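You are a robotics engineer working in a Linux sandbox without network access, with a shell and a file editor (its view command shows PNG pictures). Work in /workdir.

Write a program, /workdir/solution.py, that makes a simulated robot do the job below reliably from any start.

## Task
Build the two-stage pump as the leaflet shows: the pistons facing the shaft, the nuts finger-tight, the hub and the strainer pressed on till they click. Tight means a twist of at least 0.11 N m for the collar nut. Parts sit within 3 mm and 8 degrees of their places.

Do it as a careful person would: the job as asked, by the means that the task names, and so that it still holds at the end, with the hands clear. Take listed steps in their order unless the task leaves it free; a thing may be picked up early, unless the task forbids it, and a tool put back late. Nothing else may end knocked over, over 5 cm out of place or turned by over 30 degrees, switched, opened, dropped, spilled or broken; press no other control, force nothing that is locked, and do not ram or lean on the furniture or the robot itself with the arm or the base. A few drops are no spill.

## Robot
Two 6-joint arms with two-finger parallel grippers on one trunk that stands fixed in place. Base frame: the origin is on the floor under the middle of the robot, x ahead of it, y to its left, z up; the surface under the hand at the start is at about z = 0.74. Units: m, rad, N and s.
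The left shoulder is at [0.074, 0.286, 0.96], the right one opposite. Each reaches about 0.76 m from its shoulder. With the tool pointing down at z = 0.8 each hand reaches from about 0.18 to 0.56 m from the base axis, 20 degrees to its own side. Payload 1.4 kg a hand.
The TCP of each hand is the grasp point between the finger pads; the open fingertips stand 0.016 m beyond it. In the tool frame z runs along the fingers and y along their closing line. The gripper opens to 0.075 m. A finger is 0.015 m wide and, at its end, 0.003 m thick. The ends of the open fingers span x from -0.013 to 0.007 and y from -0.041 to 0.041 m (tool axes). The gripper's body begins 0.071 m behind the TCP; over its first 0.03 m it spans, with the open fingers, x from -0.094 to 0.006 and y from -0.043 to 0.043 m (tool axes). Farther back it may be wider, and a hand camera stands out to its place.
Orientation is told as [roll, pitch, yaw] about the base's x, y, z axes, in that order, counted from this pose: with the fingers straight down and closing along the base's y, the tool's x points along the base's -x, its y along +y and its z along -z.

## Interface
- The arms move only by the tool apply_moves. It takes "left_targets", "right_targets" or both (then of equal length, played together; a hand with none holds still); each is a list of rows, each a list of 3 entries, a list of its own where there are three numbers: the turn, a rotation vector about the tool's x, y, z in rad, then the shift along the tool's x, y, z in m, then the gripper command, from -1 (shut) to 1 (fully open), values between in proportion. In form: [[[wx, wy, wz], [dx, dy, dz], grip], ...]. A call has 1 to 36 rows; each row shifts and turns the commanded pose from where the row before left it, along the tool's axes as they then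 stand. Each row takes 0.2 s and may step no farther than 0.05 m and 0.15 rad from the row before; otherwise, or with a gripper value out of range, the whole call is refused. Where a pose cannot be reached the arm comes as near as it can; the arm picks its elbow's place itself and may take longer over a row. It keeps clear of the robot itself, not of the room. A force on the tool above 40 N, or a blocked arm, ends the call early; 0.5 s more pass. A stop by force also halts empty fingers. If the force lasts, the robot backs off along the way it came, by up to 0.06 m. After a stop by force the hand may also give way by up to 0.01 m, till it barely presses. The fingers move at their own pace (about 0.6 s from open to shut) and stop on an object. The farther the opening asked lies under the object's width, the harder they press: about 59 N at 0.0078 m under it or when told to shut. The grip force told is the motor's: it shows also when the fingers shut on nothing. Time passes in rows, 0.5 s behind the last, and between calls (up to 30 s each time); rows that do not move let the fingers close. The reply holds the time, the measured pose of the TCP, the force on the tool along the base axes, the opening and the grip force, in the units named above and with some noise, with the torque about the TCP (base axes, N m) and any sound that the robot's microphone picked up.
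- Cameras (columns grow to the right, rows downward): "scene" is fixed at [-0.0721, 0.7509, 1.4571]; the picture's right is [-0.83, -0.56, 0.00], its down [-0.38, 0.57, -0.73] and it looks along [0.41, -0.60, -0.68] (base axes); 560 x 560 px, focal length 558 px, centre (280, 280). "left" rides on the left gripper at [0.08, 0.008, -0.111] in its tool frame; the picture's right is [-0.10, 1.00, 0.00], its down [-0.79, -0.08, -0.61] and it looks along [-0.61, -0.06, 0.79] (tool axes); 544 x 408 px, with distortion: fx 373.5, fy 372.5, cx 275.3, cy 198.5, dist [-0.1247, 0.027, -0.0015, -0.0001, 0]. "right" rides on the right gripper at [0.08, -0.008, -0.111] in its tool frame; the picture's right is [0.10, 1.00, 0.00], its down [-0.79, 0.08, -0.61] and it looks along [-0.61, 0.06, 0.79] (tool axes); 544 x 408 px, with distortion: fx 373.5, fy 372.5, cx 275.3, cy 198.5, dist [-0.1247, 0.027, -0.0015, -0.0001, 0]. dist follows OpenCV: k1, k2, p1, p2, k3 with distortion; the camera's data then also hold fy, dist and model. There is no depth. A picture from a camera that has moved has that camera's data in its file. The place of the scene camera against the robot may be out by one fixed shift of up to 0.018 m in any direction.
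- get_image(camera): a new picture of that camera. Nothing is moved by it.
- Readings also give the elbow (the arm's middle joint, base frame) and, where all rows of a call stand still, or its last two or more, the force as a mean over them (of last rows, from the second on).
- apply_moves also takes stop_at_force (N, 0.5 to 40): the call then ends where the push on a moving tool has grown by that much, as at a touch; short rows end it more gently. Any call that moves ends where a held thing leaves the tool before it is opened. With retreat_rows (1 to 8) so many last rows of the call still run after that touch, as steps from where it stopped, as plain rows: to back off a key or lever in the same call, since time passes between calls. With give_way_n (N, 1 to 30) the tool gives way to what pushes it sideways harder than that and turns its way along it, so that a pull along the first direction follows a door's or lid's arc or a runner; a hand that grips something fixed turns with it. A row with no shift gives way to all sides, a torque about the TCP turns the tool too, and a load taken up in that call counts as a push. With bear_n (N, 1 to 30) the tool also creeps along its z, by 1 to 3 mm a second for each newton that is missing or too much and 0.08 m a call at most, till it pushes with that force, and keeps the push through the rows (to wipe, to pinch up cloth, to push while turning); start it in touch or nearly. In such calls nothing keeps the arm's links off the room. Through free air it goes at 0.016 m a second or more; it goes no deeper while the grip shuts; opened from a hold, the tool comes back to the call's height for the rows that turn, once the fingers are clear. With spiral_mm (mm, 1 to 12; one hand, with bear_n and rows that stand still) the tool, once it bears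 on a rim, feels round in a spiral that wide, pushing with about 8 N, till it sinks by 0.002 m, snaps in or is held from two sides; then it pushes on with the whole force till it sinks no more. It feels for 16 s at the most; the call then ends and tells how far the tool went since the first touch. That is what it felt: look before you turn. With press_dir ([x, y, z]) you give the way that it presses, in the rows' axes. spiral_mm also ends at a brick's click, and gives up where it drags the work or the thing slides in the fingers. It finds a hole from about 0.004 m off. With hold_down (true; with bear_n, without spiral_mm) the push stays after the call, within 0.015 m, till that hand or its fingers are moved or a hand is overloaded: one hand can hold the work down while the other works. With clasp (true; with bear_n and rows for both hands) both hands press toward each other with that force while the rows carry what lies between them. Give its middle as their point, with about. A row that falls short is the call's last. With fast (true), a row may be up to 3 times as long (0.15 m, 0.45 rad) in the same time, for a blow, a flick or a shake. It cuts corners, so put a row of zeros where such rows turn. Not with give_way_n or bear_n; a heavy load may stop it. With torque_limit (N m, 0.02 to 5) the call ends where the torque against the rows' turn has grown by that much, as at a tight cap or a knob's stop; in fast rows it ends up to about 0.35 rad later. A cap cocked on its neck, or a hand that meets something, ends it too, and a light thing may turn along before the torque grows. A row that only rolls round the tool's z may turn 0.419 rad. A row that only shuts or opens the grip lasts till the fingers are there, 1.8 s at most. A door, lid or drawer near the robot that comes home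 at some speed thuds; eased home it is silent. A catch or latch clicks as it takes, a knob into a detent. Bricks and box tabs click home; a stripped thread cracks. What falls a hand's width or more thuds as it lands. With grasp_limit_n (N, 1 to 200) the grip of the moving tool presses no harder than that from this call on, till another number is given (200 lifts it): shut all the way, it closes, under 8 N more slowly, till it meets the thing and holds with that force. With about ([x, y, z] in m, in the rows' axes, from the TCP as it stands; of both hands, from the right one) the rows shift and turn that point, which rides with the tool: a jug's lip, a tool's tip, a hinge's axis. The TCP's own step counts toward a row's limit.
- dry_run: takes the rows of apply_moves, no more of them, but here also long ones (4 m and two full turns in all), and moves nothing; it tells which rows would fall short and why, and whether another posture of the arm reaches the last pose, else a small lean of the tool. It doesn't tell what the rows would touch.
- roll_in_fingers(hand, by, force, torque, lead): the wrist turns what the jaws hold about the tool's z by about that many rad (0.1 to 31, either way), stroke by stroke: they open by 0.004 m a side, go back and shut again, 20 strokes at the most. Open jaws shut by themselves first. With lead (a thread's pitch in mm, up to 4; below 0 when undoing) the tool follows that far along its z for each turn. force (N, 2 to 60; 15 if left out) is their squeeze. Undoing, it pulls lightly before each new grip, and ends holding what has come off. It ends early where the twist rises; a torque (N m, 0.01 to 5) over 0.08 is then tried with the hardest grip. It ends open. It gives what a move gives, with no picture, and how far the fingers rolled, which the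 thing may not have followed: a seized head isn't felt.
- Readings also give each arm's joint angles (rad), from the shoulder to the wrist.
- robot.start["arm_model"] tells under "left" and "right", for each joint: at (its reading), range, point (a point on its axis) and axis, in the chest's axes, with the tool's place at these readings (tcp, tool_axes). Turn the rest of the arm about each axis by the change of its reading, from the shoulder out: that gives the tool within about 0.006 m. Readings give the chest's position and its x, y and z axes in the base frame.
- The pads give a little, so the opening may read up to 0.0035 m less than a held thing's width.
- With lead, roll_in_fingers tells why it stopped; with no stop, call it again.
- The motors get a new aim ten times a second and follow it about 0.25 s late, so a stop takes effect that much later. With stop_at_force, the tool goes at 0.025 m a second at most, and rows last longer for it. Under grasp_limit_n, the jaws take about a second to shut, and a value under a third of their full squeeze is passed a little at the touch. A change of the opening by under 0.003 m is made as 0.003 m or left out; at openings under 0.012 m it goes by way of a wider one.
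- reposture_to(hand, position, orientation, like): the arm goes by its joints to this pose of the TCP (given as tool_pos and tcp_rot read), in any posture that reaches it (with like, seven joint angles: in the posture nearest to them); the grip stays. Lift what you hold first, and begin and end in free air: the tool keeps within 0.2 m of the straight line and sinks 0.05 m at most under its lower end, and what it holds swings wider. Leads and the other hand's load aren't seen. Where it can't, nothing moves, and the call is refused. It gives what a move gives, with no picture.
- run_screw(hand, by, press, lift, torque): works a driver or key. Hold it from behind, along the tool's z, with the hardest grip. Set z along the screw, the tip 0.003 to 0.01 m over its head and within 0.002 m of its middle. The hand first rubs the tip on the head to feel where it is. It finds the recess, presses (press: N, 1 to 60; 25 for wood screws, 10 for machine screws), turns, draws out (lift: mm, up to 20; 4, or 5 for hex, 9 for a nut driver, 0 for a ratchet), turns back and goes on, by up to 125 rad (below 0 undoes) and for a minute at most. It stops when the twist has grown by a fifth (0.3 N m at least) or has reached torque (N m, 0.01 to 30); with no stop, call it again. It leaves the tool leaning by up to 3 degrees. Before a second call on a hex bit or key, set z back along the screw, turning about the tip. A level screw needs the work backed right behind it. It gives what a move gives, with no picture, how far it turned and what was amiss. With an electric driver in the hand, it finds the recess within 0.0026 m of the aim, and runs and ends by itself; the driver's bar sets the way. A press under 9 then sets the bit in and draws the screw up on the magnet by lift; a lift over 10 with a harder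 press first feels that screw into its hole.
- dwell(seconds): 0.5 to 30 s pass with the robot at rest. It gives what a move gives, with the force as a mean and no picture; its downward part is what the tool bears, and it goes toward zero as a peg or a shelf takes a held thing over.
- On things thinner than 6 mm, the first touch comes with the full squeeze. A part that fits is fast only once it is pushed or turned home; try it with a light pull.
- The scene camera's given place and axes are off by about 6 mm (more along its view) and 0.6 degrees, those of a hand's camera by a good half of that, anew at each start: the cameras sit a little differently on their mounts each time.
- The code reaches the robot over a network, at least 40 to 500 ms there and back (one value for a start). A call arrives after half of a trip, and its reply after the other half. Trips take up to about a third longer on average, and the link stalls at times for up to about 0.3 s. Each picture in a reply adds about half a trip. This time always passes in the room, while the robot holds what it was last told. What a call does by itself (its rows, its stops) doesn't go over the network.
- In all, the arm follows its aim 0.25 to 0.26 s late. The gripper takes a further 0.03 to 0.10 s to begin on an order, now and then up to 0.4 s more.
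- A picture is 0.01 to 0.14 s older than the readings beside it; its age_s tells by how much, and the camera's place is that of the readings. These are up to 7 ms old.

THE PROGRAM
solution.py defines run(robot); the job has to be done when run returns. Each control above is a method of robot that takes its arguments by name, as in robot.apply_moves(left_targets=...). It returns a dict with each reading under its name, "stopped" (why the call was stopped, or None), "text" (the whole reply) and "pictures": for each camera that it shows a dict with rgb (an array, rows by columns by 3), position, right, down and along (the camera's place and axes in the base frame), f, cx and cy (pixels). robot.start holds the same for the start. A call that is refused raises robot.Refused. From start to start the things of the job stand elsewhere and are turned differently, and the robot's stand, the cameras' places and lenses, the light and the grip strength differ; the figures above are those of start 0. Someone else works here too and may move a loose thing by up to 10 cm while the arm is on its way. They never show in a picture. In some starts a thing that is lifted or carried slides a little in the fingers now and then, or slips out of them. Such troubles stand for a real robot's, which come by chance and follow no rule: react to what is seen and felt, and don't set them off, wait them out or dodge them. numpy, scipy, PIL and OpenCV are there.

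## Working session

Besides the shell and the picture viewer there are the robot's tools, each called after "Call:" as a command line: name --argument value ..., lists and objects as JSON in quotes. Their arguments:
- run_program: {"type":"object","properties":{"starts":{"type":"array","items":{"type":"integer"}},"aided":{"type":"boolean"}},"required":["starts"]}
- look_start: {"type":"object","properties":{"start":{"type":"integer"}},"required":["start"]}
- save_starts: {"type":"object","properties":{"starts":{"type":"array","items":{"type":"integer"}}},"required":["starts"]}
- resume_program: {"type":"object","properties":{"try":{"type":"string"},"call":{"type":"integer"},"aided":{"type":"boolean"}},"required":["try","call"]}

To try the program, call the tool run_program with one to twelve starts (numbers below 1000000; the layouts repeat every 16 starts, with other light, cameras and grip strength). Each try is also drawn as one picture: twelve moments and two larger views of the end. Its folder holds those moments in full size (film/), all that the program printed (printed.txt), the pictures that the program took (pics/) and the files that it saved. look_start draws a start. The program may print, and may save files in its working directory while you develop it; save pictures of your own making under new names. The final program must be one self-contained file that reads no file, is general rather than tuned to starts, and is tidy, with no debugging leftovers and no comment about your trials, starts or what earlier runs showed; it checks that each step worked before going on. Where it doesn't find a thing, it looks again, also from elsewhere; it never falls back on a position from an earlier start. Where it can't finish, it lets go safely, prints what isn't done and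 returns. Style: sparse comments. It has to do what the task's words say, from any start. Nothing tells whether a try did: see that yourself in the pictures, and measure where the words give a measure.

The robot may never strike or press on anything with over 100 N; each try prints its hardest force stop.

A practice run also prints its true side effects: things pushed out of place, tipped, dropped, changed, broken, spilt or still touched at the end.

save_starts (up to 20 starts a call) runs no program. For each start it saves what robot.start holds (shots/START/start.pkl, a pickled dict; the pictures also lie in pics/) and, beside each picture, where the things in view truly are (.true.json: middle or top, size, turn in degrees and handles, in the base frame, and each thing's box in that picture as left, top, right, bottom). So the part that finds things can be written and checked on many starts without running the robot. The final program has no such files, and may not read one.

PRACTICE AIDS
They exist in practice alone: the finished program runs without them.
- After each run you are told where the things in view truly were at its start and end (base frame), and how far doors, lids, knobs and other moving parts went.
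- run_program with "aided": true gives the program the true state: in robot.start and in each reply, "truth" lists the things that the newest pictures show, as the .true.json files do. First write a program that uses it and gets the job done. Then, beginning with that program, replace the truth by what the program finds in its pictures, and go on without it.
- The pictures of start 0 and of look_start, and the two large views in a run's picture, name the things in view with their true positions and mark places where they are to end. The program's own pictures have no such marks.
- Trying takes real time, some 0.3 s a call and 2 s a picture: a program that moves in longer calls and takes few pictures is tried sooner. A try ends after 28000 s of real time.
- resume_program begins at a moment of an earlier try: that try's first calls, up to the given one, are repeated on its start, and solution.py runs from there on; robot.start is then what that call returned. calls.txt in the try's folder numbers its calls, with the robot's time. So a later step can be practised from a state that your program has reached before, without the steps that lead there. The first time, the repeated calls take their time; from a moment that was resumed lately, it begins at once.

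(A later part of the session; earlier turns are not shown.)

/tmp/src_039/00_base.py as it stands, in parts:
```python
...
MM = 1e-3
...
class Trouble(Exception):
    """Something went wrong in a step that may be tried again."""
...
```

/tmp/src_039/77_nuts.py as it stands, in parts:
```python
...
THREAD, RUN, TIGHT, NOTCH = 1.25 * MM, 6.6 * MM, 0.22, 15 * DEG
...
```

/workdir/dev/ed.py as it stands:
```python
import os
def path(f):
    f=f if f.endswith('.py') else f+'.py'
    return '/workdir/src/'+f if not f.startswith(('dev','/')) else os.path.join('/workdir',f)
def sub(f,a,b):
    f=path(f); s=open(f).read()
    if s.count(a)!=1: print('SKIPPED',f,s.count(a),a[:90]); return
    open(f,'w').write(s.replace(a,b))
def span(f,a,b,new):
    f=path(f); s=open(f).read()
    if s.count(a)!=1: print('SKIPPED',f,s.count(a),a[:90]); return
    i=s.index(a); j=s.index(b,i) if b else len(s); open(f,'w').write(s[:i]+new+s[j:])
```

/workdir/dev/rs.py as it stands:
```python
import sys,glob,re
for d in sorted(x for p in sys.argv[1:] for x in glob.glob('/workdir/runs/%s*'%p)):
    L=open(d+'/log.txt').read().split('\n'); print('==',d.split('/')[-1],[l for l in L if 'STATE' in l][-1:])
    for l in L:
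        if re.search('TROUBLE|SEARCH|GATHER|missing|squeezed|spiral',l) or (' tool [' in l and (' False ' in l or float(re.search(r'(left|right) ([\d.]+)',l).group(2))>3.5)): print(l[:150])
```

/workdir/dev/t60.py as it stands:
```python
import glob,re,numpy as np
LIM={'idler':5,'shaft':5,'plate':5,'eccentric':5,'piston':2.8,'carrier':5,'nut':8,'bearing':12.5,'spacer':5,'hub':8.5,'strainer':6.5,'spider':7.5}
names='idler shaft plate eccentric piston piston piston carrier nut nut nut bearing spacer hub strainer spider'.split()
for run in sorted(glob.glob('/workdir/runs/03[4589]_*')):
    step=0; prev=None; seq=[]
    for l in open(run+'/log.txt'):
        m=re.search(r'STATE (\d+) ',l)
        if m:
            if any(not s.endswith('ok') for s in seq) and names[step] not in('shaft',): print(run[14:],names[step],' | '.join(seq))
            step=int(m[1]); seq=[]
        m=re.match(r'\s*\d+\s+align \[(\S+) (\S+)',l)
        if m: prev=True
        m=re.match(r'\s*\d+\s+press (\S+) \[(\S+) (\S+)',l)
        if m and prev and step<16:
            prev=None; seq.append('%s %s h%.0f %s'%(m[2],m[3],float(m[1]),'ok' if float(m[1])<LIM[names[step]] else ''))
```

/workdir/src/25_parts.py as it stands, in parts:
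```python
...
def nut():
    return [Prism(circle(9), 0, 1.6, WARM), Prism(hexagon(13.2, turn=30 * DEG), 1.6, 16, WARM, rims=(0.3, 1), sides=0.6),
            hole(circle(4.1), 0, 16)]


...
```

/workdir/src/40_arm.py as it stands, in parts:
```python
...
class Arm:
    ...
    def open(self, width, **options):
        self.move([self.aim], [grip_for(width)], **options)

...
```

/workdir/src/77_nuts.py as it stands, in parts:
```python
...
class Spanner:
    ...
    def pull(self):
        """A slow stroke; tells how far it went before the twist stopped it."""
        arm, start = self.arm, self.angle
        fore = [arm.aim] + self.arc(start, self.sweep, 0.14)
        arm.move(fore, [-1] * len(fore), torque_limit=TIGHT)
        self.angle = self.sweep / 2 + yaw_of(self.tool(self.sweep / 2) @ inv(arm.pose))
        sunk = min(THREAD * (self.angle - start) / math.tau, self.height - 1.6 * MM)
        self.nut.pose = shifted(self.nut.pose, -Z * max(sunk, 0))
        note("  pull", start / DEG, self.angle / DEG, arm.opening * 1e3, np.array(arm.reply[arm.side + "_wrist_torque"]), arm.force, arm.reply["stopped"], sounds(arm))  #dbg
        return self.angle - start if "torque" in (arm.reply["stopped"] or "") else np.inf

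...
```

View /workdir/tmp/v.png

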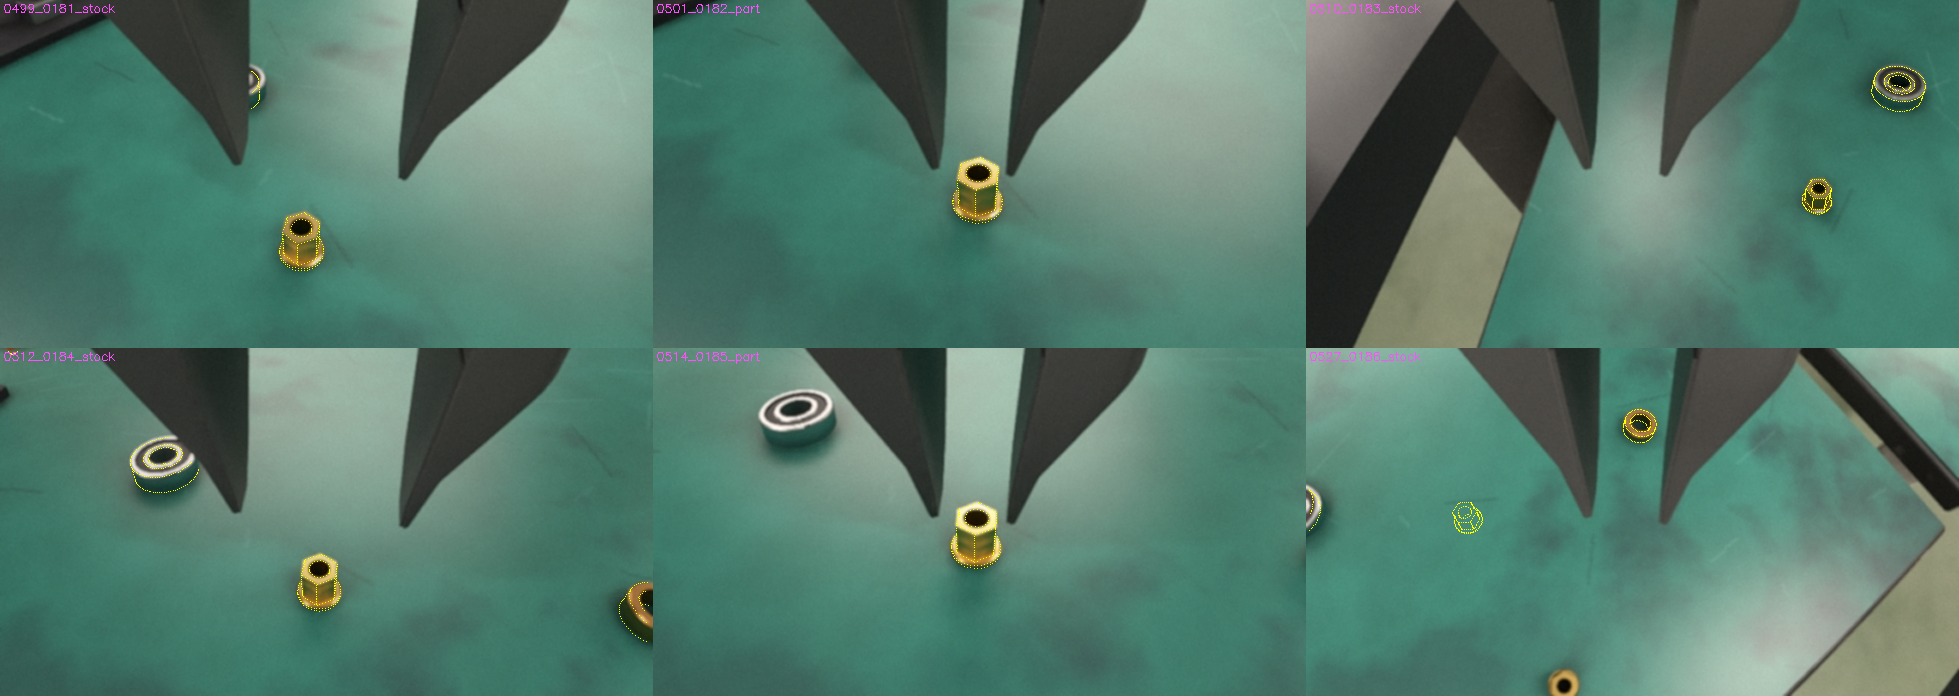

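```bash
cd /workdir && grep -h -E " closed \S+ 13 " runs/03[4589]_*/log.txt | awk '{print int($3+0.5)}' | sort -n | uniq -c; for r in runs/03[4589]_*; do grep -E " closed " $r/log.txt | awk -v r=$(basename $r) '{d=$3-$4; if (d>1.5+$5 || d<-4.5) print r,$0}'; done | cut -c1-150; grep -E "^ *(45|46|47|48|49|5[0-9])[0-9] +(collar|closed|part)" runs/039_start48/log.txt | cut -c1-150
```

```text
      1 0
     81 12
      2 13
      1 14
      1 15
      2 16
034_start17  743   closed 34.8 40 0 [-0.270 -0.533 -0.820 -0.247 -1.107 -0.251] [-0.200 -0.700 0.300]
035_start27  791   closed 35.2 40 0 [1.1 -0.1 -0.1 3.9 4.4 6.4] [0.400 0.000 -0.500]
035_start32  708   closed 8.5 6.3 0 [2.0 0.3 0.3 -3.2 6.4 -2.0] [-3.1 1.1 6.9]
035_start42  952   closed 34.1 40 0 [-0.4 0.8 -0.3 -2.7 -4.3 -2.6] [0.000 1.000 0.400]
038_start37  854   closed 35.3 40 0 [1.3 -0.6 1.7 3.1 9.3 -2.1] [-0.200 -0.100 0.400]
038_start40  981   closed 35.2 40 0 [-0.356 0.904 -0.981 -1.425 -0.646 -0.394] [0.400 -0.400 0.400]
038_start44  869   closed 33.9 40 0 [-0.4 -0.4 1.5 1.2 -5.1 -1.7] [3.2 -0.1 -0.5]
038_start44  900   closed 35.4 40 0 [-0.8 0.2 -0.5 2.4 1.0 -1.1] [-0.600 -0.100 0.900]
038_start46  670   closed 34.8 40 0 [-0.8 0.4 -2.0 0.1 -0.9 0.8] [-1.500 -1.400 0.400]
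038_start47  832   closed 34.3 40 0 [-0.3 -0.3 -0.4 -1.5 4.7 3.3] [-1.4 0.3 1.7]
039_start33  743   closed 34.9 40 0 [-0.055 0.413 -0.446 1.060 -0.849 -1.095] [-2.8 -1.2 0.3]
039_start36  726   closed 33.8 40 0 [-0.3 0.2 -1.6 -0.9 -3.5 -2.4] [1.4 -1.4 3.0]
039_start48  506   closed 16.4 13 0 [-0.8 -0.7 -1.7 -3.4 1.8 2.0] [0.600 -0.600 -0.200]
039_start48  523   closed 0 13 0 [1.3 -0.3 -0.1 2.3 0.8 2.3] [0.700 0.500 -0.800]
039_start48  866   closed 35.2 40 0 [2.9 -0.7 2.1 -1.7 2.7 2.8] [-2.3 -1.0 0.1]
039_start51  759   closed 34.3 40 0 [-0.2 0.9 -1.0 3.9 -0.5 4.0] [-0.400 1.300 0.300]
 496 collar nut right 1.06 True tool [13.9 0.0] [0.409 -0.250 0.748] 13
 501   part 0.59 0.583 137 [-0.034 0.792 1.012 0.000 -0.000 0.001]
 506   closed 16.4 13 0 [-0.8 -0.7 -1.7 -3.4 1.8 2.0] [0.600 -0.600 -0.200]
 510 collar nut right 1.06 True tool [13.9 0.0] [0.402 -0.246 0.748] 13
 514   part 0.56 0.536 138 [0.4 -0.8 0.5 -0.0 -0.0 6.1]
 523   closed 0 13 0 [1.3 -0.3 -0.1 2.3 0.8 2.3] [0.700 0.500 -0.800]
 527 collar nut right 1.13 True tool [13.9 0.0] [0.408 -0.245 0.748] 13
 533 collar nut right 1.21 True tool [13.9 0.0] [0.285 -0.241 0.748] 13
 537   part 0.528 0.495 131 [0.1 -0.7 1.2 -0.0 -0.0 85.8]
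 543   closed 12 13 0 [0.2 -0.5 -0.7 2.2 -1.3 4.7] [1.400 -0.100 1.400]
 586 collar nut right 4.86 True tool [36.8 -0.0] [0.655 -0.086 0.748] 13
 591   part 0.478 0.295 121 [-1.0 0.5 1.0 -0.0 -0.0 -54.9]
 596   closed 13.6 13 0 [0.1 0.8 0.0 1.2 1.8 -2.8] [-2.0 -1.3 0.8]
```

```bash
cd /workdir/dev && cat > e1.py <<'E'
from ed import *
sub('77_nuts','''        """A slow stroke; tells how far it went before the twist stopped it."""''','''        """A slow stroke; tells how far it went before the twist stopped it, or 0 if the fingers slip on a fast nut."""''')
sub('77_nuts','''        return self.angle - start if "torque"''','''        if arm.opening < 9 * MM:
            arm.open(self.grasp.opening)
            raise Trouble("the fingers have lost the nut")
        if arm.reply[arm.side + "_wrist_torque"][2] > 1.5 * TIGHT:
            return 0.0
        return self.angle - start if "torque"''')
E
python e1.py; cd ..; grep -h " pull " runs/03[589]_*/log.txt | sed 's/[][]/ /g' | awk '{s=($12=="None")?"free":"stop"; printf "%s %.1f\n", s, $8}' | sort | uniq -c; grep -h " pull " runs/03[589]_*/log.txt | awk '$5<11{print}' | wc -l; ./mk dbg; rm -rf /tmp/src_042; cp -r src /tmp/src_042
```

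```text
      8 free -0.0
    119 free 0.0
     62 free 0.1
      8 free 0.2
      1 free 0.3
      4 free 0.4
      1 free 0.5
     21 stop -0.0
     79 stop -0.1
     19 stop -0.2
      8 stop 0.0
      3 stop 0.1
7
2901 lines
```

Call:
run_program --starts '[49,50,52,53,54,55,56,57,59,60,61,62]'

```text
start 49: the program ran to its end; ended at 1233 s after 708 calls; force stops 0; side effects: none; picture: runs/042_start49/film.png
truly, at the start (base frame, m): drive shaft middle [0.481, 0.058, 0.8], turned 165.0 degrees; idler gear middle [0.359, 0.12, 0.771], turned -23.0 degrees; port plate middle [0.251, 0.393, 0.749], turned 65.0 degrees; eccentric bearing middle [0.513, -0.123, 0.747], turned -61.0 degrees; piston element middle [0.211, 0.192, 0.753], turned 47.0 degrees; piston element middle [0.436, -0.154, 0.753], turned 28.0 degrees; piston element middle [0.397, -0.313, 0.753], turned -128.0 degrees; bearing carrier middle [0.48, 0.397, 0.749], turned 33.0 degrees; shaft bearing middle [0.238, -0.216, 0.745], turned -124.0 degrees; bronze spacer middle [0.341, -0.243, 0.745], turned -125.0 degrees; drive spider middle [0.532, -0.228, 0.745], turned -144.0 degrees; collar nut middle [0.258, 0.124, 0.748], turned -143.0 degrees; collar nut middle [0.387, -0.091, 0.748], turned 0.0 degrees; coupling hub middle [0.546, 0.01, 0.752], turned 136.0 degrees; suction strainer middle [0.559, 0.173, 0.766], turned -85.0 degrees; gear board middle [0.39, 0.24, 0.75], turned -90.0 degrees
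truly, at the end (base frame, m): port plate middle [0.4, 0.05, 0.793], turned -91.0 degrees; piston element middle [0.364, 0.029, 0.805], turned -150.0 degrees; piston element middle [0.401, 0.092, 0.805], turned 91.0 degrees; bearing carrier middle [0.39, 0.045, 0.828], turned 30.0 degrees; shaft bearing middle [0.4, 0.05, 0.832], turned -150.0 degrees; drive spider middle [0.401, 0.05, 0.868], turned -93.0 degrees; collar nut middle [0.4, 0.097, 0.834], turned -78.0 degrees; collar nut middle [0.359, 0.026, 0.834], turned 163.0 degrees; collar nut middle [0.441, 0.026, 0.834], turned -108.0 degrees; coupling hub middle [0.4, 0.05, 0.861], turned 147.0 degrees; suction strainer middle [0.312, 0.05, 0.799], turned -116.0 degrees; gear board middle [0.39, 0.24, 0.75], turned -90.0 degrees
Trying again: the piston element has slipped out.
The pump is built.

start 50: the program ran to its end; ended at 1493 s after 857 calls; force stops 0; side effects: none; picture: runs/042_start50/film.png
truly, at the start (base frame, m): drive shaft middle [0.605, 0.165, 0.79], turned 75.0 degrees; idler gear middle [0.276, -0.01, 0.761], turned 53.0 degrees; port plate middle [0.354, 0.367, 0.749], turned -74.0 degrees; eccentric bearing middle [0.384, -0.078, 0.747], turned 81.0 degrees; piston element middle [0.28, 0.193, 0.753], turned -62.0 degrees; piston element middle [0.418, -0.39, 0.753], turned -43.0 degrees; piston element middle [0.353, -0.173, 0.753], turned -76.0 degrees; bearing carrier middle [0.567, 0.422, 0.749], turned 84.0 degrees; shaft bearing middle [0.579, -0.057, 0.745], turned -5.0 degrees; bronze spacer middle [0.492, -0.139, 0.745], turned 177.0 degrees; drive spider middle [0.505, -0.227, 0.745], turned -55.0 degrees; collar nut middle [0.468, -0.343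, 0.748], turned 170.0 degrees; collar nut middle [0.251, -0.275, 0.748], turned -115.0 degrees; collar nut middle [0.346, -0.021, 0.748], turned 88.0 degrees; coupling hub middle [0.353, -0.269, 0.752], turned -20.0 degrees; suction strainer middle [0.245, 0.302, 0.766], turned -105.0 degrees
truly, at the end (base frame, m): port plate middle [0.449, 0.05, 0.793], turned -90.0 degrees; piston element middle [0.486, 0.029, 0.805], turned -31.0 degrees; piston element middle [0.413, 0.028, 0.805], turned -150.0 degrees; bearing carrier middle [0.44, 0.045, 0.828], turned 30.0 degrees; shaft bearing middle [0.45, 0.05, 0.832], turned 89.0 degrees; drive spider middle [0.45, 0.049, 0.868], turned 4.0 degrees; collar nut middle [0.409, 0.026, 0.834], turned 73.0 degrees; collar nut middle [0.45, 0.097, 0.834], turned -125.0 degrees; collar nut middle [0.491, 0.026, 0.834], turned -56.0 degrees; coupling hub middle [0.45, 0.05, 0.861], turned 5.0 degrees; suction strainer middle [0.362, 0.05, 0.799], turned 148.0 degrees; gear board middle [0.44, 0.24, 0.75], turned -90.0 degrees
Trying again: the piston element has slipped out.
Trying again: the nut doesn't take the thread.
The pump is built.

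start 52: the program ran to its end; ended at 1601 s after 829 calls; force stops 0; side effects: none; picture: runs/042_start52/film.png
truly, at the start (base frame, m): drive shaft middle [0.263, 0.17, 0.79], turned -129.0 degrees; idler gear middle [0.542, 0.162, 0.761], turned -150.0 degrees; port plate middle [0.313, 0.368, 0.749], turned -11.0 degrees; eccentric bearing middle [0.6, 0.171, 0.747], turned 160.0 degrees; piston element middle [0.276, 0.097, 0.753], turned -139.0 degrees; piston element middle [0.469, -0.377, 0.753], turned -71.0 degrees; piston element middle [0.307, -0.133, 0.753], turned 56.0 degrees; bearing carrier middle [0.642, 0.323, 0.749], turned -14.0 degrees; shaft bearing middle [0.301, -0.006, 0.745], turned 162.0 degrees; bronze spacer middle [0.407, -0.068, 0.745], turned -94.0 degrees; drive spider middle [0.611, -0.329, 0.745], turned 125.0 degrees; collar nut middle [0.236, -0.232, 0.748], turned -69.0 degrees; collar nut middle [0.366, -0.264, 0.748], turned 158.0 degrees; collar nut middle [0.315, -0.195, 0.748], turned 119.0 degrees; coupling hub middle [0.493, -0.143, 0.752], turned -124.0 degrees; suction strainer middle [0.528, 0.004, 0.776], turned 23.0 degrees
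truly, at the end (base frame, m): idler gear middle [0.45, 0.02, 0.781], turned 114.0 degrees; port plate middle [0.451, 0.05, 0.793], turned -90.0 degrees; piston element middle [0.487, 0.029, 0.805], turned -31.0 degrees; piston element middle [0.414, 0.029, 0.805], turned -150.0 degrees; bearing carrier middle [0.451, 0.062, 0.828], turned -90.0 degrees; shaft bearing middle [0.451, 0.05, 0.832], turned -176.0 degrees; drive spider middle [0.45, 0.049, 0.868], turned -171.0 degrees; collar nut middle [0.45, 0.097, 0.834], turned -124.0 degrees; collar nut middle [0.409, 0.026, 0.834], turned 70.0 degrees; collar nut middle [0.491, 0.026, 0.834], turned 10.0 degrees; coupling hub middle [0.45, 0.05, 0.861], turned -112.0 degrees; suction strainer middle [0.362, 0.05, 0.799], turned 151.0 degrees; gear board middle [0.44, 0.24, 0.75], turned -90.0 degrees
Trying again: the right arm can't reach there.
Trying again: the fingers meet something by the collar nut.
Trying again: the collar nut has slipped out.
The pump is built.

start 53: the program ran to its end; ended at 1405 s after 796 calls; force stops 0; side effects: none; picture: runs/042_start53/film.png
truly, at the start (base frame, m): drive shaft middle [0.211, -0.064, 0.79], turned 111.0 degrees; idler gear middle [0.327, 0.089, 0.771], turned 32.0 degrees; port plate middle [0.264, 0.407, 0.749], turned 130.0 degrees; eccentric bearing middle [0.523, -0.124, 0.747], turned 135.0 degrees; piston element middle [0.225, 0.005, 0.753], turned -84.0 degrees; piston element middle [0.287, -0.311, 0.753], turned -3.0 degrees; piston element middle [0.215, -0.349, 0.753], turned 24.0 degrees; bearing carrier middle [0.536, 0.422, 0.749], turned 102.0 degrees; shaft bearing middle [0.557, -0.3, 0.745], turned -5.0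 degrees; bronze spacer middle [0.524, -0.245, 0.745], turned 22.0 degrees; drive spider middle [0.52, 0.092, 0.745], turned 134.0 degrees; collar nut middle [0.232, 0.093, 0.748], turned 111.0 degrees; collar nut middle [0.311, -0.208, 0.748], turned 109.0 degrees; collar nut middle [0.224, -0.244, 0.748], turned -165.0 degrees; coupling hub middle [0.247, -0.156, 0.752], turned 109.0 degrees; suction strainer middle [0.461, 0.274, 0.766], turned 13.0 degrees
truly, at the end (base frame, m): port plate middle [0.4, 0.0, 0.793], turned -90.0 degrees; piston element middle [0.363, -0.022, 0.805], turned -150.0 degrees; piston element middle [0.437, -0.021, 0.805], turned -30.0 degrees; bearing carrier middle [0.39, -0.006, 0.828], turned 30.0 degrees; shaft bearing middle [0.401, 0.0, 0.832], turned 44.0 degrees; drive spider middle [0.401, 0.0, 0.868], turned 84.0 degrees; collar nut middle [0.359, -0.024, 0.834], turned -53.0 degrees; collar nut middle [0.441, -0.024, 0.834], turned 9.0 degrees; collar nut middle [0.4, 0.047, 0.834], turned 173.0 degrees; coupling hub middle [0.4, 0.0, 0.861], turned 83.0 degrees; suction strainer middle [0.312, 0.0, 0.799], turned -32.0 degrees; gear board middle [0.39, 0.19, 0.75], turned -90.0 degrees
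Trying again: the left arm can't reach there.
Trying again: the right arm can't reach there.
The pump is built.

start 54: the program ran to its end; ended at 1374 s after 838 calls; force stops 0; side effects: none; picture: runs/042_start54/film.png
truly, at the start (base frame, m): drive shaft middle [0.445, -0.104, 0.79], turned -171.0 degrees; idler gear middle [0.351, 0.124, 0.761], turned 144.0 degrees; port plate middle [0.407, 0.436, 0.749], turned -66.0 degrees; eccentric bearing middle [0.381, -0.136, 0.747], turned -120.0 degrees; piston element middle [0.522, -0.378, 0.753], turned 106.0 degrees; piston element middle [0.392, -0.341, 0.753], turned -8.0 degrees; piston element middle [0.336, 0.057, 0.753], turned 95.0 degrees; bearing carrier middle [0.63, 0.375, 0.749], turned 121.0 degrees; shaft bearing middle [0.331, -0.347, 0.745], turned 127.0 degrees; bronze spacer middle [0.399, -0.211, 0.745], turned 86.0 degrees; drive spider middle [0.618, -0.056, 0.745], turned -152.0 degrees; collar nut middle [0.335, -0.025, 0.748], turned 128.0 degrees; collar nut middle [0.537, -0.206, 0.748], turned 30.0 degrees; collar nut middle [0.554, -0.098, 0.748], turned 122.0 degrees; coupling hub middle [0.291, -0.203, 0.752], turned -48.0 degrees; suction strainer middle [0.453, 0.171, 0.758], turned 53.0 degrees
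truly, at the end (base frame, m): idler gear middle [0.5, 0.02, 0.781], turned -174.0 degrees; port plate middle [0.5, 0.05, 0.793], turned -91.0 degrees; piston element middle [0.5, 0.092, 0.805], turned 90.0 degrees; piston element middle [0.536, 0.029, 0.805], turned -30.0 degrees; piston element middle [0.463, 0.029, 0.805], turned -150.0 degrees; bearing carrier middle [0.49, 0.044, 0.828], turned 30.0 degrees; shaft bearing middle [0.501, 0.05, 0.832], turned -171.0 degrees; bronze spacer middle [0.5, 0.05, 0.842], turned 107.0 degrees; drive spider middle [0.501, 0.05, 0.868], turned -132.0 degrees; collar nut middle [0.541, 0.026, 0.834], turned 10.0 degrees; collar nut middle [0.5, 0.097, 0.834], turned -41.0 degrees; collar nut middle [0.459, 0.026, 0.834], turned 42.0 degrees; coupling hub middle [0.5, 0.05, 0.861], turned -12.0 degrees; suction strainer middle [0.412, 0.05, 0.799], turned 109.0 degrees; gear board middle [0.49, 0.24, 0.75], turned -90.0 degrees
The pump is built.

start 55: the program ran to its end; ended at 1418 s after 821 calls; force stops 0; side effects: none; picture: runs/042_start55/film.png
truly, at the start (base frame, m): drive shaft middle [0.558, -0.115, 0.8], turned 29.0 degrees; idler gear middle [0.472, -0.144, 0.771], turned 94.0 degrees; port plate middle [0.375, 0.275, 0.749], turned -66.0 degrees; eccentric bearing middle [0.345, -0.112, 0.747], turned 72.0 degrees; piston element middle [0.409, -0.293, 0.753], turned -64.0 degrees; piston element middle [0.303, -0.329, 0.753], turned -156.0 degrees; piston element middle [0.274, -0.219, 0.753], turned -79.0 degrees; bearing carrier middle [0.593, 0.318, 0.749], turned -19.0 degrees; shaft bearing middle [0.622, -0.303, 0.745], turned -118.0 degrees; bronze spacer middle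 [0.443, -0.461, 0.745], turned 115.0 degrees; drive spider middle [0.636, 0.009, 0.745], turned -177.0 degrees; collar nut middle [0.572, -0.365, 0.748], turned -31.0 degrees; collar nut middle [0.432, -0.382, 0.748], turned -39.0 degrees; collar nut middle [0.644, -0.06, 0.748], turned -132.0 degrees; coupling hub middle [0.58, -0.415, 0.752], turned 87.0 degrees; suction strainer middle [0.312, 0.006, 0.766], turned -158.0 degrees
truly, at the end (base frame, m): drive shaft middle [0.5, -0.05, 0.811], turned 47.0 degrees; idler gear middle [0.5, -0.08, 0.781], turned 7.0 degrees; port plate middle [0.5, -0.05, 0.793], turned -91.0 degrees; eccentric bearing middle [0.501, -0.049, 0.809], turned 59.0 degrees; piston element middle [0.536, -0.072, 0.805], turned -29.0 degrees; piston element middle [0.464, -0.071, 0.805], turned -150.0 degrees; piston element middle [0.5, -0.008, 0.805], turned 91.0 degrees; bearing carrier middle [0.501, -0.039, 0.828], turned -90.0 degrees; shaft bearing middle [0.501, -0.05, 0.832], turned -102.0 degrees; bronze spacer middle [0.501, -0.05, 0.842], turned 168.0 degrees; drive spider middle [0.501, -0.051, 0.868], turned -163.0 degrees; collar nut middle [0.541, -0.074, 0.834], turned -121.0 degrees; collar nut middle [0.459, -0.074, 0.834], turned -154.0 degrees; collar nut middle [0.5, -0.003, 0.834], turned 140.0 degrees; coupling hub middle [0.5, -0.05, 0.861], turned 137.0 degrees; suction strainer middle [0.412, -0.05, 0.799], turned -120.0 degrees
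Trying again: the fingers have lost the nut.
The pump is built.

start 56: the program ran to its end; ended at 1392 s after 857 calls; force stops 0; side effects: none; picture: runs/042_start56/film.png
truly, at the start (base frame, m): drive shaft middle [0.299, 0.342, 0.79], turned 82.0 degrees; idler gear middle [0.335, 0.005, 0.761], turned 126.0 degrees; port plate middle [0.371, 0.496, 0.749], turned 53.0 degrees; eccentric bearing middle [0.668, 0.086, 0.747], turned -82.0 degrees; piston element middle [0.319, 0.107, 0.753], turned 131.0 degrees; piston element middle [0.416, -0.014, 0.753], turned -86.0 degrees; piston element middle [0.295, -0.174, 0.753], turned 133.0 degrees; bearing carrier middle [0.668, 0.552, 0.749], turned 107.0 degrees; shaft bearing middle [0.572, -0.113, 0.745], turned 106.0 degrees; bronze spacer middle [0.572, -0.271, 0.745], turned 43.0 degrees; drive spider middle [0.594, -0.033, 0.745], turned 179.0 degrees; collar nut middle [0.445, -0.253, 0.748], turned 79.0 degrees; collar nut middle [0.528, 0.0, 0.748], turned -89.0 degrees; collar nut middle [0.599, 0.076, 0.748], turned -170.0 degrees; coupling hub middle [0.437, -0.165, 0.752], turned -76.0 degrees; suction strainer middle [0.44, 0.084, 0.776], turned 109.0 degrees
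truly, at the end (base frame, m): idler gear middle [0.5, 0.12, 0.781], turned 126.0 degrees; port plate middle [0.5, 0.15, 0.793], turned -90.0 degrees; piston element middle [0.463, 0.129, 0.805], turned -150.0 degrees; piston element middle [0.536, 0.129, 0.805], turned -31.0 degrees; piston element middle [0.5, 0.192, 0.805], turned 89.0 degrees; bearing carrier middle [0.489, 0.144, 0.828], turned 30.0 degrees; shaft bearing middle [0.5, 0.15, 0.832], turned 156.0 degrees; drive spider middle [0.5, 0.15, 0.868], turned -48.0 degrees; collar nut middle [0.459, 0.126, 0.834], turned 28.0 degrees; collar nut middle [0.541, 0.126, 0.834], turned 146.0 degrees; collar nut middle [0.5, 0.197, 0.834], turned 12.0 degrees; coupling hub middle [0.5, 0.15, 0.861], turned -48.0 degrees; suction strainer middle [0.412, 0.15, 0.799], turned -142.0 degrees; gear board middle [0.49, 0.34, 0.75], turned -90.0 degrees
Trying again: the fingers meet something by the eccentric bearing.
Trying again: the piston element has slipped out.
Trying again: the bearing carrier has slipped out.
The pump is built.

start 57: the program ran to its end; ended at 1346 s after 812 calls; force stops 0; side effects: none; picture: runs/042_start57/film.png
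truly, at the start (base frame, m): drive shaft middle [0.286, 0.182, 0.79], turned -11.0 degrees; idler gear middle [0.602, 0.296, 0.761], turned -147.0 degrees; port plate middle [0.402, 0.43, 0.749], turned -90.0 degrees; eccentric bearing middle [0.599, 0.102, 0.747], turned -110.0 degrees; piston element middle [0.3, -0.098, 0.753], turned -163.0 degrees; piston element middle [0.343, 0.01, 0.753], turned 89.0 degrees; piston element middle [0.44, -0.245, 0.753], turned -5.0 degrees; bearing carrier middle [0.596, 0.44, 0.749], turned -106.0 degrees; shaft bearing middle [0.414, -0.097, 0.745], turned 59.0 degrees; bronze spacer middle [0.618, -0.205, 0.745], turned 3.0 degrees; drive spider middle [0.582, 0.183, 0.745], turned 168.0 degrees; collar nut middle [0.36, -0.105, 0.748], turned -159.0 degrees; collar nut middle [0.232, 0.105, 0.748], turned 12.0 degrees; collar nut middle [0.549, 0.011, 0.748], turned -17.0 degrees; coupling hub middle [0.37, -0.249, 0.752], turned 72.0 degrees; suction strainer middle [0.325, 0.158, 0.758], turned 120.0 degrees
truly, at the end (base frame, m): idler gear middle [0.45, 0.07, 0.781], turned -126.0 degrees; port plate middle [0.45, 0.1, 0.793], turned -90.0 degrees; piston element middle [0.487, 0.079, 0.805], turned -30.0 degrees; piston element middle [0.413, 0.079, 0.805], turned -150.0 degrees; bearing carrier middle [0.45, 0.112, 0.828], turned -90.0 degrees; shaft bearing middle [0.45, 0.1, 0.832], turned 83.0 degrees; drive spider middle [0.45, 0.101, 0.868], turned 99.0 degrees; collar nut middle [0.491, 0.077, 0.834], turned 115.0 degrees; collar nut middle [0.409, 0.077, 0.834], turned -4.0 degrees; collar nut middle [0.45, 0.147, 0.834], turned -95.0 degrees; coupling hub middle [0.45, 0.1, 0.861], turned 98.0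 degrees; suction strainer middle [0.362, 0.1, 0.799], turned -131.0 degrees; gear board middle [0.44, 0.29, 0.75], turned -90.0 degrees
The pump is built.

start 59: the program ran to its end; ended at 1376 s after 805 calls; force stops 0; side effects: none; picture: runs/042_start59/film.png
truly, at the start (base frame, m): drive shaft middle [0.446, -0.183, 0.753], turned 176.0 degrees; idler gear middle [0.295, -0.152, 0.761], turned -137.0 degrees; port plate middle [0.27, 0.396, 0.749], turned 84.0 degrees; eccentric bearing middle [0.524, -0.015, 0.747], turned -92.0 degrees; piston element middle [0.297, 0.05, 0.753], turned -142.0 degrees; piston element middle [0.299, -0.432, 0.753], turned 24.0 degrees; piston element middle [0.481, -0.372, 0.753], turned 36.0 degrees; bearing carrier middle [0.424, 0.43, 0.749], turned -124.0 degrees; shaft bearing middle [0.53, -0.186, 0.745], turned -10.0 degrees; bronze spacer middle [0.271, -0.015, 0.745], turned -78.0 degrees; drive spider middle [0.198, -0.274, 0.745], turned 15.0 degrees; collar nut middle [0.259, -0.221, 0.748], turned -166.0 degrees; collar nut middle [0.455, -0.28, 0.748], turned 173.0 degrees; collar nut middle [0.61, -0.231, 0.748], turned 69.0 degrees; coupling hub middle [0.394, -0.292, 0.752], turned 76.0 degrees; suction strainer middle [0.214, 0.078, 0.766], turned 4.0 degrees
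truly, at the end (base frame, m): drive shaft middle [0.4, 0.0, 0.811], turned 17.0 degrees; idler gear middle [0.4, -0.03, 0.781], turned -108.0 degrees; port plate middle [0.401, -0.001, 0.793], turned -90.0 degrees; piston element middle [0.364, -0.021, 0.805], turned -150.0 degrees; piston element middle [0.4, 0.041, 0.805], turned 90.0 degrees; piston element middle [0.437, -0.021, 0.805], turned -29.0 degrees; bearing carrier middle [0.411, -0.006, 0.828], turned 150.0 degrees; shaft bearing middle [0.4, 0.0, 0.832], turned 14.0 degrees; bronze spacer middle [0.4, 0.0, 0.842], turned -23.0 degrees; drive spider middle [0.4, -0.001, 0.868], turned 123.0 degrees; collar nut middle [0.359, -0.024, 0.834], turned 137.0 degrees; collar nut middle [0.441, -0.024, 0.834], turned 56.0 degrees; collar nut middle [0.4, 0.047, 0.834], turned 55.0 degrees; coupling hub middle [0.4, 0.0, 0.861], turned 121.0 degrees; suction strainer middle [0.312, 0.0, 0.799], turned 51.0 degrees; gear board middle [0.39, 0.19, 0.75], turned -90.0 degrees
The pump is built.

start 60: the program ran to its end; ended at 1466 s after 917 calls; force stops 0; side effects: none; picture: runs/042_start60/film.png
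truly, at the start (base frame, m): drive shaft middle [0.486, 0.17, 0.771], turned -178.0 degrees; idler gear middle [0.654, -0.015, 0.761], turned -80.0 degrees; port plate middle [0.348, 0.415, 0.749], turned -23.0 degrees; eccentric bearing middle [0.394, -0.054, 0.747], turned 55.0 degrees; piston element middle [0.287, -0.397, 0.753], turned 85.0 degrees; piston element middle [0.302, -0.274, 0.753], turned -80.0 degrees; piston element middle [0.512, -0.24, 0.753], turned -139.0 degrees; bearing carrier middle [0.53, 0.399, 0.749], turned -177.0 degrees; shaft bearing middle [0.579, -0.204, 0.745], turned -141.0 degrees; bronze spacer middle [0.517, -0.302, 0.745], turned -131.0 degrees; drive spider middle [0.617, -0.351, 0.745], turned 123.0 degrees; collar nut middle [0.285, -0.057, 0.748], turned 138.0 degrees; collar nut middle [0.363, -0.283, 0.748], turned 98.0 degrees; collar nut middle [0.318, -0.135, 0.748], turned 137.0 degrees; coupling hub middle [0.458, -0.443, 0.752], turned 50.0 degrees; gear board middle [0.49, 0.19, 0.75], turned -90.0 degrees
truly, at the end (base frame, m): idler gear middle [0.5, -0.03, 0.781], turned 13.0 degrees; port plate middle [0.5, 0.0, 0.793], turned -91.0 degrees; piston element middle [0.537, -0.022, 0.805], turned -31.0 degrees; piston element middle [0.5, 0.042, 0.805], turned 90.0 degrees; piston element middle [0.464, -0.021, 0.805], turned -150.0 degrees; bearing carrier middle [0.511, -0.006, 0.828], turned 150.0 degrees; shaft bearing middle [0.5, 0.0, 0.832], turned -126.0 degrees; bronze spacer middle [0.5, 0.0, 0.842], turned -88.0 degrees; drive spider middle [0.501, 0.0, 0.868], turned 170.0 degrees; collar nut middle [0.459, -0.024, 0.834], turned -3.0 degrees; collar nut middle [0.541, -0.024, 0.834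], turned 24.0 degrees; collar nut middle [0.5, 0.047, 0.834], turned 86.0 degrees; coupling hub middle [0.5, 0.0, 0.861], turned 109.0 degrees; suction strainer middle [0.412, 0.0, 0.799], turned -41.0 degrees
The pump is built.

start 61: the program ran to its end; ended at 1411 s after 838 calls; force stops 0; side effects: none; picture: runs/042_start61/film.png
truly, at the start (base frame, m): drive shaft middle [0.267, 0.073, 0.79], turned 112.0 degrees; idler gear middle [0.528, 0.068, 0.771], turned 133.0 degrees; port plate middle [0.306, 0.505, 0.749], turned -30.0 degrees; eccentric bearing middle [0.4, -0.282, 0.747], turned 95.0 degrees; piston element middle [0.346, -0.103, 0.753], turned 3.0 degrees; piston element middle [0.243, -0.084, 0.753], turned -86.0 degrees; piston element middle [0.306, -0.342, 0.753], turned 159.0 degrees; bearing carrier middle [0.566, 0.382, 0.749], turned -139.0 degrees; shaft bearing middle [0.427, -0.174, 0.745], turned 92.0 degrees; bronze spacer middle [0.665, -0.138, 0.745], turned 12.0 degrees; drive spider middle [0.354, -0.218, 0.745], turned -168.0 degrees; collar nut middle [0.326, -0.024, 0.748], turned -146.0 degrees; collar nut middle [0.29, -0.069, 0.748], turned -178.0 degrees; collar nut middle [0.479, -0.219, 0.748], turned -15.0 degrees; coupling hub middle [0.51, -0.142, 0.752], turned 56.0 degrees; suction strainer middle [0.452, -0.059, 0.766], turned -60.0 degrees
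truly, at the end (base frame, m): drive shaft middle [0.45, 0.05, 0.811], turned 174.0 degrees; port plate middle [0.45, 0.051, 0.793], turned -90.0 degrees; eccentric bearing middle [0.449, 0.051, 0.809], turned 122.0 degrees; piston element middle [0.486, 0.029, 0.805], turned -30.0 degrees; piston element middle [0.45, 0.092, 0.805], turned 90.0 degrees; piston element middle [0.413, 0.029, 0.805], turned -149.0 degrees; bearing carrier middle [0.46, 0.045, 0.828], turned 150.0 degrees; shaft bearing middle [0.45, 0.051, 0.832], turned 113.0 degrees; drive spider middle [0.45, 0.051, 0.868], turned -155.0 degrees; collar nut middle [0.491, 0.026, 0.834], turned 135.0 degrees; collar nut middle [0.45, 0.097, 0.834], turned 133.0 degrees; collar nut middle [0.409, 0.026, 0.834], turned -93.0 degrees; coupling hub middle [0.45, 0.05, 0.861], turned 84.0 degrees; suction strainer middle [0.362, 0.05, 0.799], turned 36.0 degrees; gear board middle [0.44, 0.24, 0.75], turned -90.0 degrees
Trying again: the drive shaft has slipped out.
Trying again: the piston element has slipped out.
Trying again: the collar nut has slipped out.
The pump is built.

start 62: the program ran to its end; ended at 1211 s after 744 calls; force stops 0; side effects: none; picture: runs/042_start62/film.png
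truly, at the start (base frame, m): drive shaft middle [0.227, 0.158, 0.79], turned 148.0 degrees; idler gear middle [0.548, 0.054, 0.761], turned 108.0 degrees; port plate middle [0.286, 0.496, 0.749], turned 122.0 degrees; eccentric bearing middle [0.397, -0.045, 0.747], turned 6.0 degrees; piston element middle [0.461, -0.041, 0.753], turned -49.0 degrees; piston element middle [0.32, -0.213, 0.753], turned -37.0 degrees; piston element middle [0.549, -0.282, 0.753], turned -162.0 degrees; bearing carrier middle [0.502, 0.439, 0.749], turned -40.0 degrees; shaft bearing middle [0.545, 0.093, 0.745], turned 174.0 degrees; bronze spacer middle [0.284, -0.121, 0.745], turned -106.0 degrees; drive spider middle [0.538, -0.023, 0.745], turned -85.0 degrees; collar nut middle [0.352, -0.262, 0.748], turned -139.0 degrees; collar nut middle [0.359, -0.11, 0.748], turned -127.0 degrees; collar nut middle [0.55, -0.142, 0.748], turned 19.0 degrees; coupling hub middle [0.55, 0.253, 0.752], turned -149.0 degrees; suction strainer middle [0.218, 0.028, 0.766], turned -68.0 degrees
truly, at the end (base frame, m): port plate middle [0.4, 0.099, 0.793], turned -90.0 degrees; piston element middle [0.436, 0.078, 0.805], turned -30.0 degrees; piston element middle [0.4, 0.142, 0.805], turned 91.0 degrees; piston element middle [0.364, 0.078, 0.805], turned -150.0 degrees; bearing carrier middle [0.401, 0.111, 0.828], turned -90.0 degrees; shaft bearing middle [0.4, 0.1, 0.832], turned -171.0 degrees; drive spider middle [0.4, 0.1, 0.868], turned -109.0 degrees; collar nut middle [0.359, 0.076, 0.834], turned 140.0 degrees; collar nut middle [0.441, 0.076, 0.834], turned 114.0 degrees; collar nut middle [0.4, 0.147, 0.834], turned -88.0 degrees; coupling hub middle [0.4, 0.1, 0.861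], turned -168.0 degrees; suction strainer middle [0.312, 0.1, 0.799], turned 49.0 degrees; gear board middle [0.39, 0.29, 0.75], turned -90.0 degrees
Trying again: the port plate has slipped out.
Trying again: the piston element has slipped out.
The pump is built.
```

```bash
cd /workdir; for r in runs/042_*; do echo "$(basename $r) snaps $(grep -ciE 'snap|click' $r/mycalls.txt) tight $(grep -c 'tight True' $r/log.txt) crack $(grep -ciE 'crack' $r/mycalls.txt) thud $(grep -ciE 'thud' $r/mycalls.txt) $(grep -iE 'hardest|force' $r/printed.txt | head -2)"; done; python dev/rs.py 042_ | grep -v "spiral" | cut -c1-140; python dev/t60.py > /dev/null; sed -i 's/03\[4589\]_/042_/' dev/t60.py; python dev/t60.py | grep "|" | cut -c1-200
```

```text
042_start49 snaps 2 tight 3 crack 0 thud 0 
042_start50 snaps 2 tight 3 crack 0 thud 0 
042_start52 snaps 2 tight 3 crack 0 thud 0 
042_start53 snaps 2 tight 3 crack 0 thud 0 
042_start54 snaps 2 tight 3 crack 0 thud 0 
042_start55 snaps 2 tight 3 crack 0 thud 0 
042_start56 snaps 2 tight 3 crack 0 thud 0 
042_start57 snaps 2 tight 3 crack 0 thud 0 
042_start59 snaps 2 tight 3 crack 0 thud 0 
042_start60 snaps 2 tight 3 crack 0 thud 0 
042_start61 snaps 2 tight 3 crack 0 thud 1 
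042_start62 snaps 2 tight 3 crack 0 thud 0 
== 042_start49 [' 707 STATE 16 real 1429 s sim 1.23e+03']
  75 missing collar nut
 203 SEARCH eccentric bearing [0.510 -0.127 0.747]
 248 TROUBLE the piston element has slipped out 
 249 SEARCH piston element [0.450 -0.238 0.775]
== 042_start50 [' 856 STATE 16 real 1547 s sim 1.49e+03']
 252 TROUBLE the piston element has slipped out 
 253 SEARCH piston element [0.426 -0.036 0.816]
 297 piston element right 2.62 False tool [0.000 0.000] [0.440 -0.383 0.753] 24
 322 SEARCH piston element [0.320 -0.101 0.753]
 578 TROUBLE the nut doesn't take the thread 
== 042_start52 [' 828 STATE 16 real 1577 s sim 1.59e+03']
 268 piston element right 3.51 True tool [27.8 -0.0] [0.476 -0.369 0.753] 24
 271 SEARCH piston element [0.476 -0.369 0.753]
 273 piston element right 3.56 True tool [27.8 -0.0] [0.443 -0.308 0.753] 24
 283 TROUBLE the right arm can't reach there 
 290 piston element right 2.75 False tool [-0.000 -0.000] [0.442 -0.321 0.753] 24
 408 TROUBLE the fingers meet something by the collar nut 
 487 TROUBLE the collar nut has slipped out 
 488 SEARCH collar nut [0.439 -0.094 0.784]
 721 suction strainer right 3.97 True tool [27.8 -0.0] [0.532 0.018 0.776] 35
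 723 suction strainer right 4.78 False tool [-0.0 -12.9] [0.528 0.014 0.776] 35
 737   squeezed 34.7
== 042_start53 [' 795 STATE 16 real 1396 s sim 1.4e+03']
  69 missing drive shaft
 146 TROUBLE the left arm can't reach there 
 158 TROUBLE the right arm can't reach there 
 317 piston element right 4.21 False tool [-11.9 0.0] [0.207 -0.350 0.753] 24
== 042_start54 [' 836 STATE 16 real 1475 s sim 1.37e+03']
 222 piston element right 4.02 False tool [0.000 0.000] [0.403 -0.345 0.753] 24
 329 piston element right 3.57 False tool [0.000 -0.000] [0.535 -0.381 0.753] 24
 556 collar nut right 2.98 False tool [7.0 -0.0] [0.550 -0.206 0.748] 13
 747 suction strainer left 8.96 False tool [36.8 0.9] [0.462 0.172 0.760] 35
 796 drive spider right 4.87 True tool [36.8 -0.0] [0.631 -0.055 0.746] 40
== 042_start55 [' 819 STATE 16 real 1525 s sim 1.41e+03']
  73 GATHER collar nut
  73 collar nut right 8.6 False tool [23.6 19.6] [0.649 -0.059 0.748] 13
  75 drive shaft right 11.2 False tool [19.6 0.0] [0.562 -0.115 0.800] 15
  91 collar nut right 8.47 False tool [23.6 19.6] [0.649 -0.060 0.748] 13
 103   squeezed 13
 351 SEARCH bearing carrier [0.598 0.321 0.750]
 351 bearing carrier left 4.99 True tool [36.8 0.0] [0.697 0.293 0.750] 43
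 448 TROUBLE the fingers have lost the nut 
 757 drive spider left 9.47 False tool [35.3 -0.0] [0.640 0.011 0.746] 6.3
== 042_start56 [' 856 STATE 16 real 1461 s sim 1.39e+03']
 172 eccentric bearing left 7.16 False tool [22.4 -26.0] [0.680 0.099 0.747] 0
 195 TROUBLE the fingers meet something by the eccentric bearing 
 196 eccentric bearing left 4.09 True tool [31.2 0.0] [0.663 0.213 0.747] 40
 314 TROUBLE the piston element has slipped out 
 315 SEARCH piston element [0.391 -0.087 0.772]
 349 bearing carrier left 6.56 False tool [-0.0 -36.1] [0.659 0.579 0.750] 0
 376 TROUBLE the bearing carrier has slipped out 
 377 SEARCH bearing carrier [0.574 0.397 0.802]
 459 collar nut right 3.75 True tool [31.2 0.0] [0.463 -0.248 0.748] 13
 534 collar nut left 8.59 False tool [35.3 -0.0] [0.610 0.086 0.748] 14
 536 collar nut left 9.55 False tool [35.3 -0.0] [0.612 0.088 0.748] 14
 538 collar nut left 8.46 False tool [35.3 -0.0] [0.614 0.090 0.748] 14
 540 collar nut left 8.6 False tool [35.3 -0.0] [0.612 0.089 0.748] 14
 542 collar nut left 8.53 False tool [35.3 -0.0] [0.613 0.089 0.748] 14
 544 collar nut left 4.74 True tool [31.2 0.0] [0.612 0.088 0.748] 13
 546 collar nut left 8.42 False tool [35.3 -0.0] [0.613 0.089 0.748] 14
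 623 shaft bearing right 3.46 False tool [19.6 0.0] [0.585 -0.109 0.745] 35
 678 bronze spacer right 3.24 False tool [13.9 -0.0] [0.586 -0.265 0.745] 24
 797 drive spider right 7.89 False tool [-13.5 -12.9] [0.619 -0.016 0.746] 6.3
== 042_start57 [' 811 STATE 16 real 1452 s sim 1.34e+03']
  72 GATHER suction strainer
  72 drive shaft left 7.89 False tool [0.000 0.000] [0.281 0.180 0.790] 15
  91 suction strainer left 9.64 False tool [-35.3 -0.1] [0.322 0.156 0.759] 35
 300 piston element right 2.93 False tool [-0.000 -0.000] [0.423 -0.252 0.753] 24
 519 collar nut right 4.69 True tool [27.8 0.0] [0.540 0.001 0.748] 13
== 042_start59 [' 804 STATE 16 real 1439 s sim 1.37e+03']
  71 missing collar nut
 110 drive shaft right 9.28 False tool [32.0 -2.6] [0.449 -0.178 0.753] 15
 112 drive shaft right 10.4 False tool [36.8 -1.3] [0.451 -0.176 0.752] 15
 520 SEARCH collar nut [0.616 -0.227 0.748]
 748 drive spider right 3.66 True tool [-23.3 -0.0] [0.204 -0.276 0.746] 40
== 042_start60 [' 916 STATE 16 real 1569 s sim 1.46e+03']
  67 idler gear right 7.87 False tool [0.0 -31.2] [0.663 -0.034 0.761] 12
  81   squeezed 10.9
 129 drive shaft left 9.23 False tool [26.9 0.5] [0.501 0.159 0.773] 15
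 133 drive shaft left 9.5 False tool [32.0 0.0] [0.499 0.151 0.769] 15
 240 eccentric bearing right 5.08 False tool [13.9 -0.0] [0.400 -0.065 0.747] 13.1
 293 piston element right 3.81 True tool [-23.3 0.0] [0.280 -0.407 0.753] 24
 395 piston element right 4.23 False tool [0.000 0.000] [0.300 -0.285 0.753] 24
 500 SEARCH collar nut [0.371 -0.303 0.748]
== 042_start61 [' 837 STATE 16 real 1575 s sim 1.41e+03']
 116 TROUBLE the drive shaft has slipped out 
 117 SEARCH drive shaft [0.336 0.037 0.856]
 119 drive shaft left 18.7 False tool [4.0 4.4] [0.343 0.104 0.756] 15
 139 drive shaft right 8.88 False tool [31.9 5.6] [0.280 0.020 0.759] 15
 142 SEARCH drive shaft [0.280 0.020 0.759]
 145 drive shaft right 10.3 False tool [36.6 -6.5] [0.247 0.026 0.753] 15
 148 drive shaft right 10.1 False tool [32.0 -0.5] [0.247 0.020 0.753] 15
 204 SEARCH port plate [0.333 0.497 0.749]
 292 TROUBLE the piston element has slipped out 
 293 SEARCH piston element [0.277 -0.094 0.793]
 566 TROUBLE the collar nut has slipped out 
 567 SEARCH collar nut [0.410 0.013 0.879]
 677 bronze spacer right 3.9 True tool [31.2 0.0] [0.665 -0.166 0.745] 24
== 042_start62 [' 743 STATE 16 real 1330 s sim 1.21e+03']
 147 TROUBLE the port plate has slipped out 
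 148 SEARCH port plate [0.342 0.425 0.778]
 234 TROUBLE the piston element has slipped out 
 235 SEARCH piston element [0.462 0.034 0.844]
 306 piston element right 3.65 True tool [31.2 -0.0] [0.330 -0.203 0.753] 24
042_start50 nut -1.3 2.7 h8 ok | -0.3 1.6 h9  | -0.6 2.1 h9  | -0.4 1.1 h6 ok
042_start55 strainer -0.6 1.3 h11  | 0.6 -0.3 h-1 ok
042_start61 strainer -0.8 -0.7 h11  | 1.0 1.5 h0 ok
```

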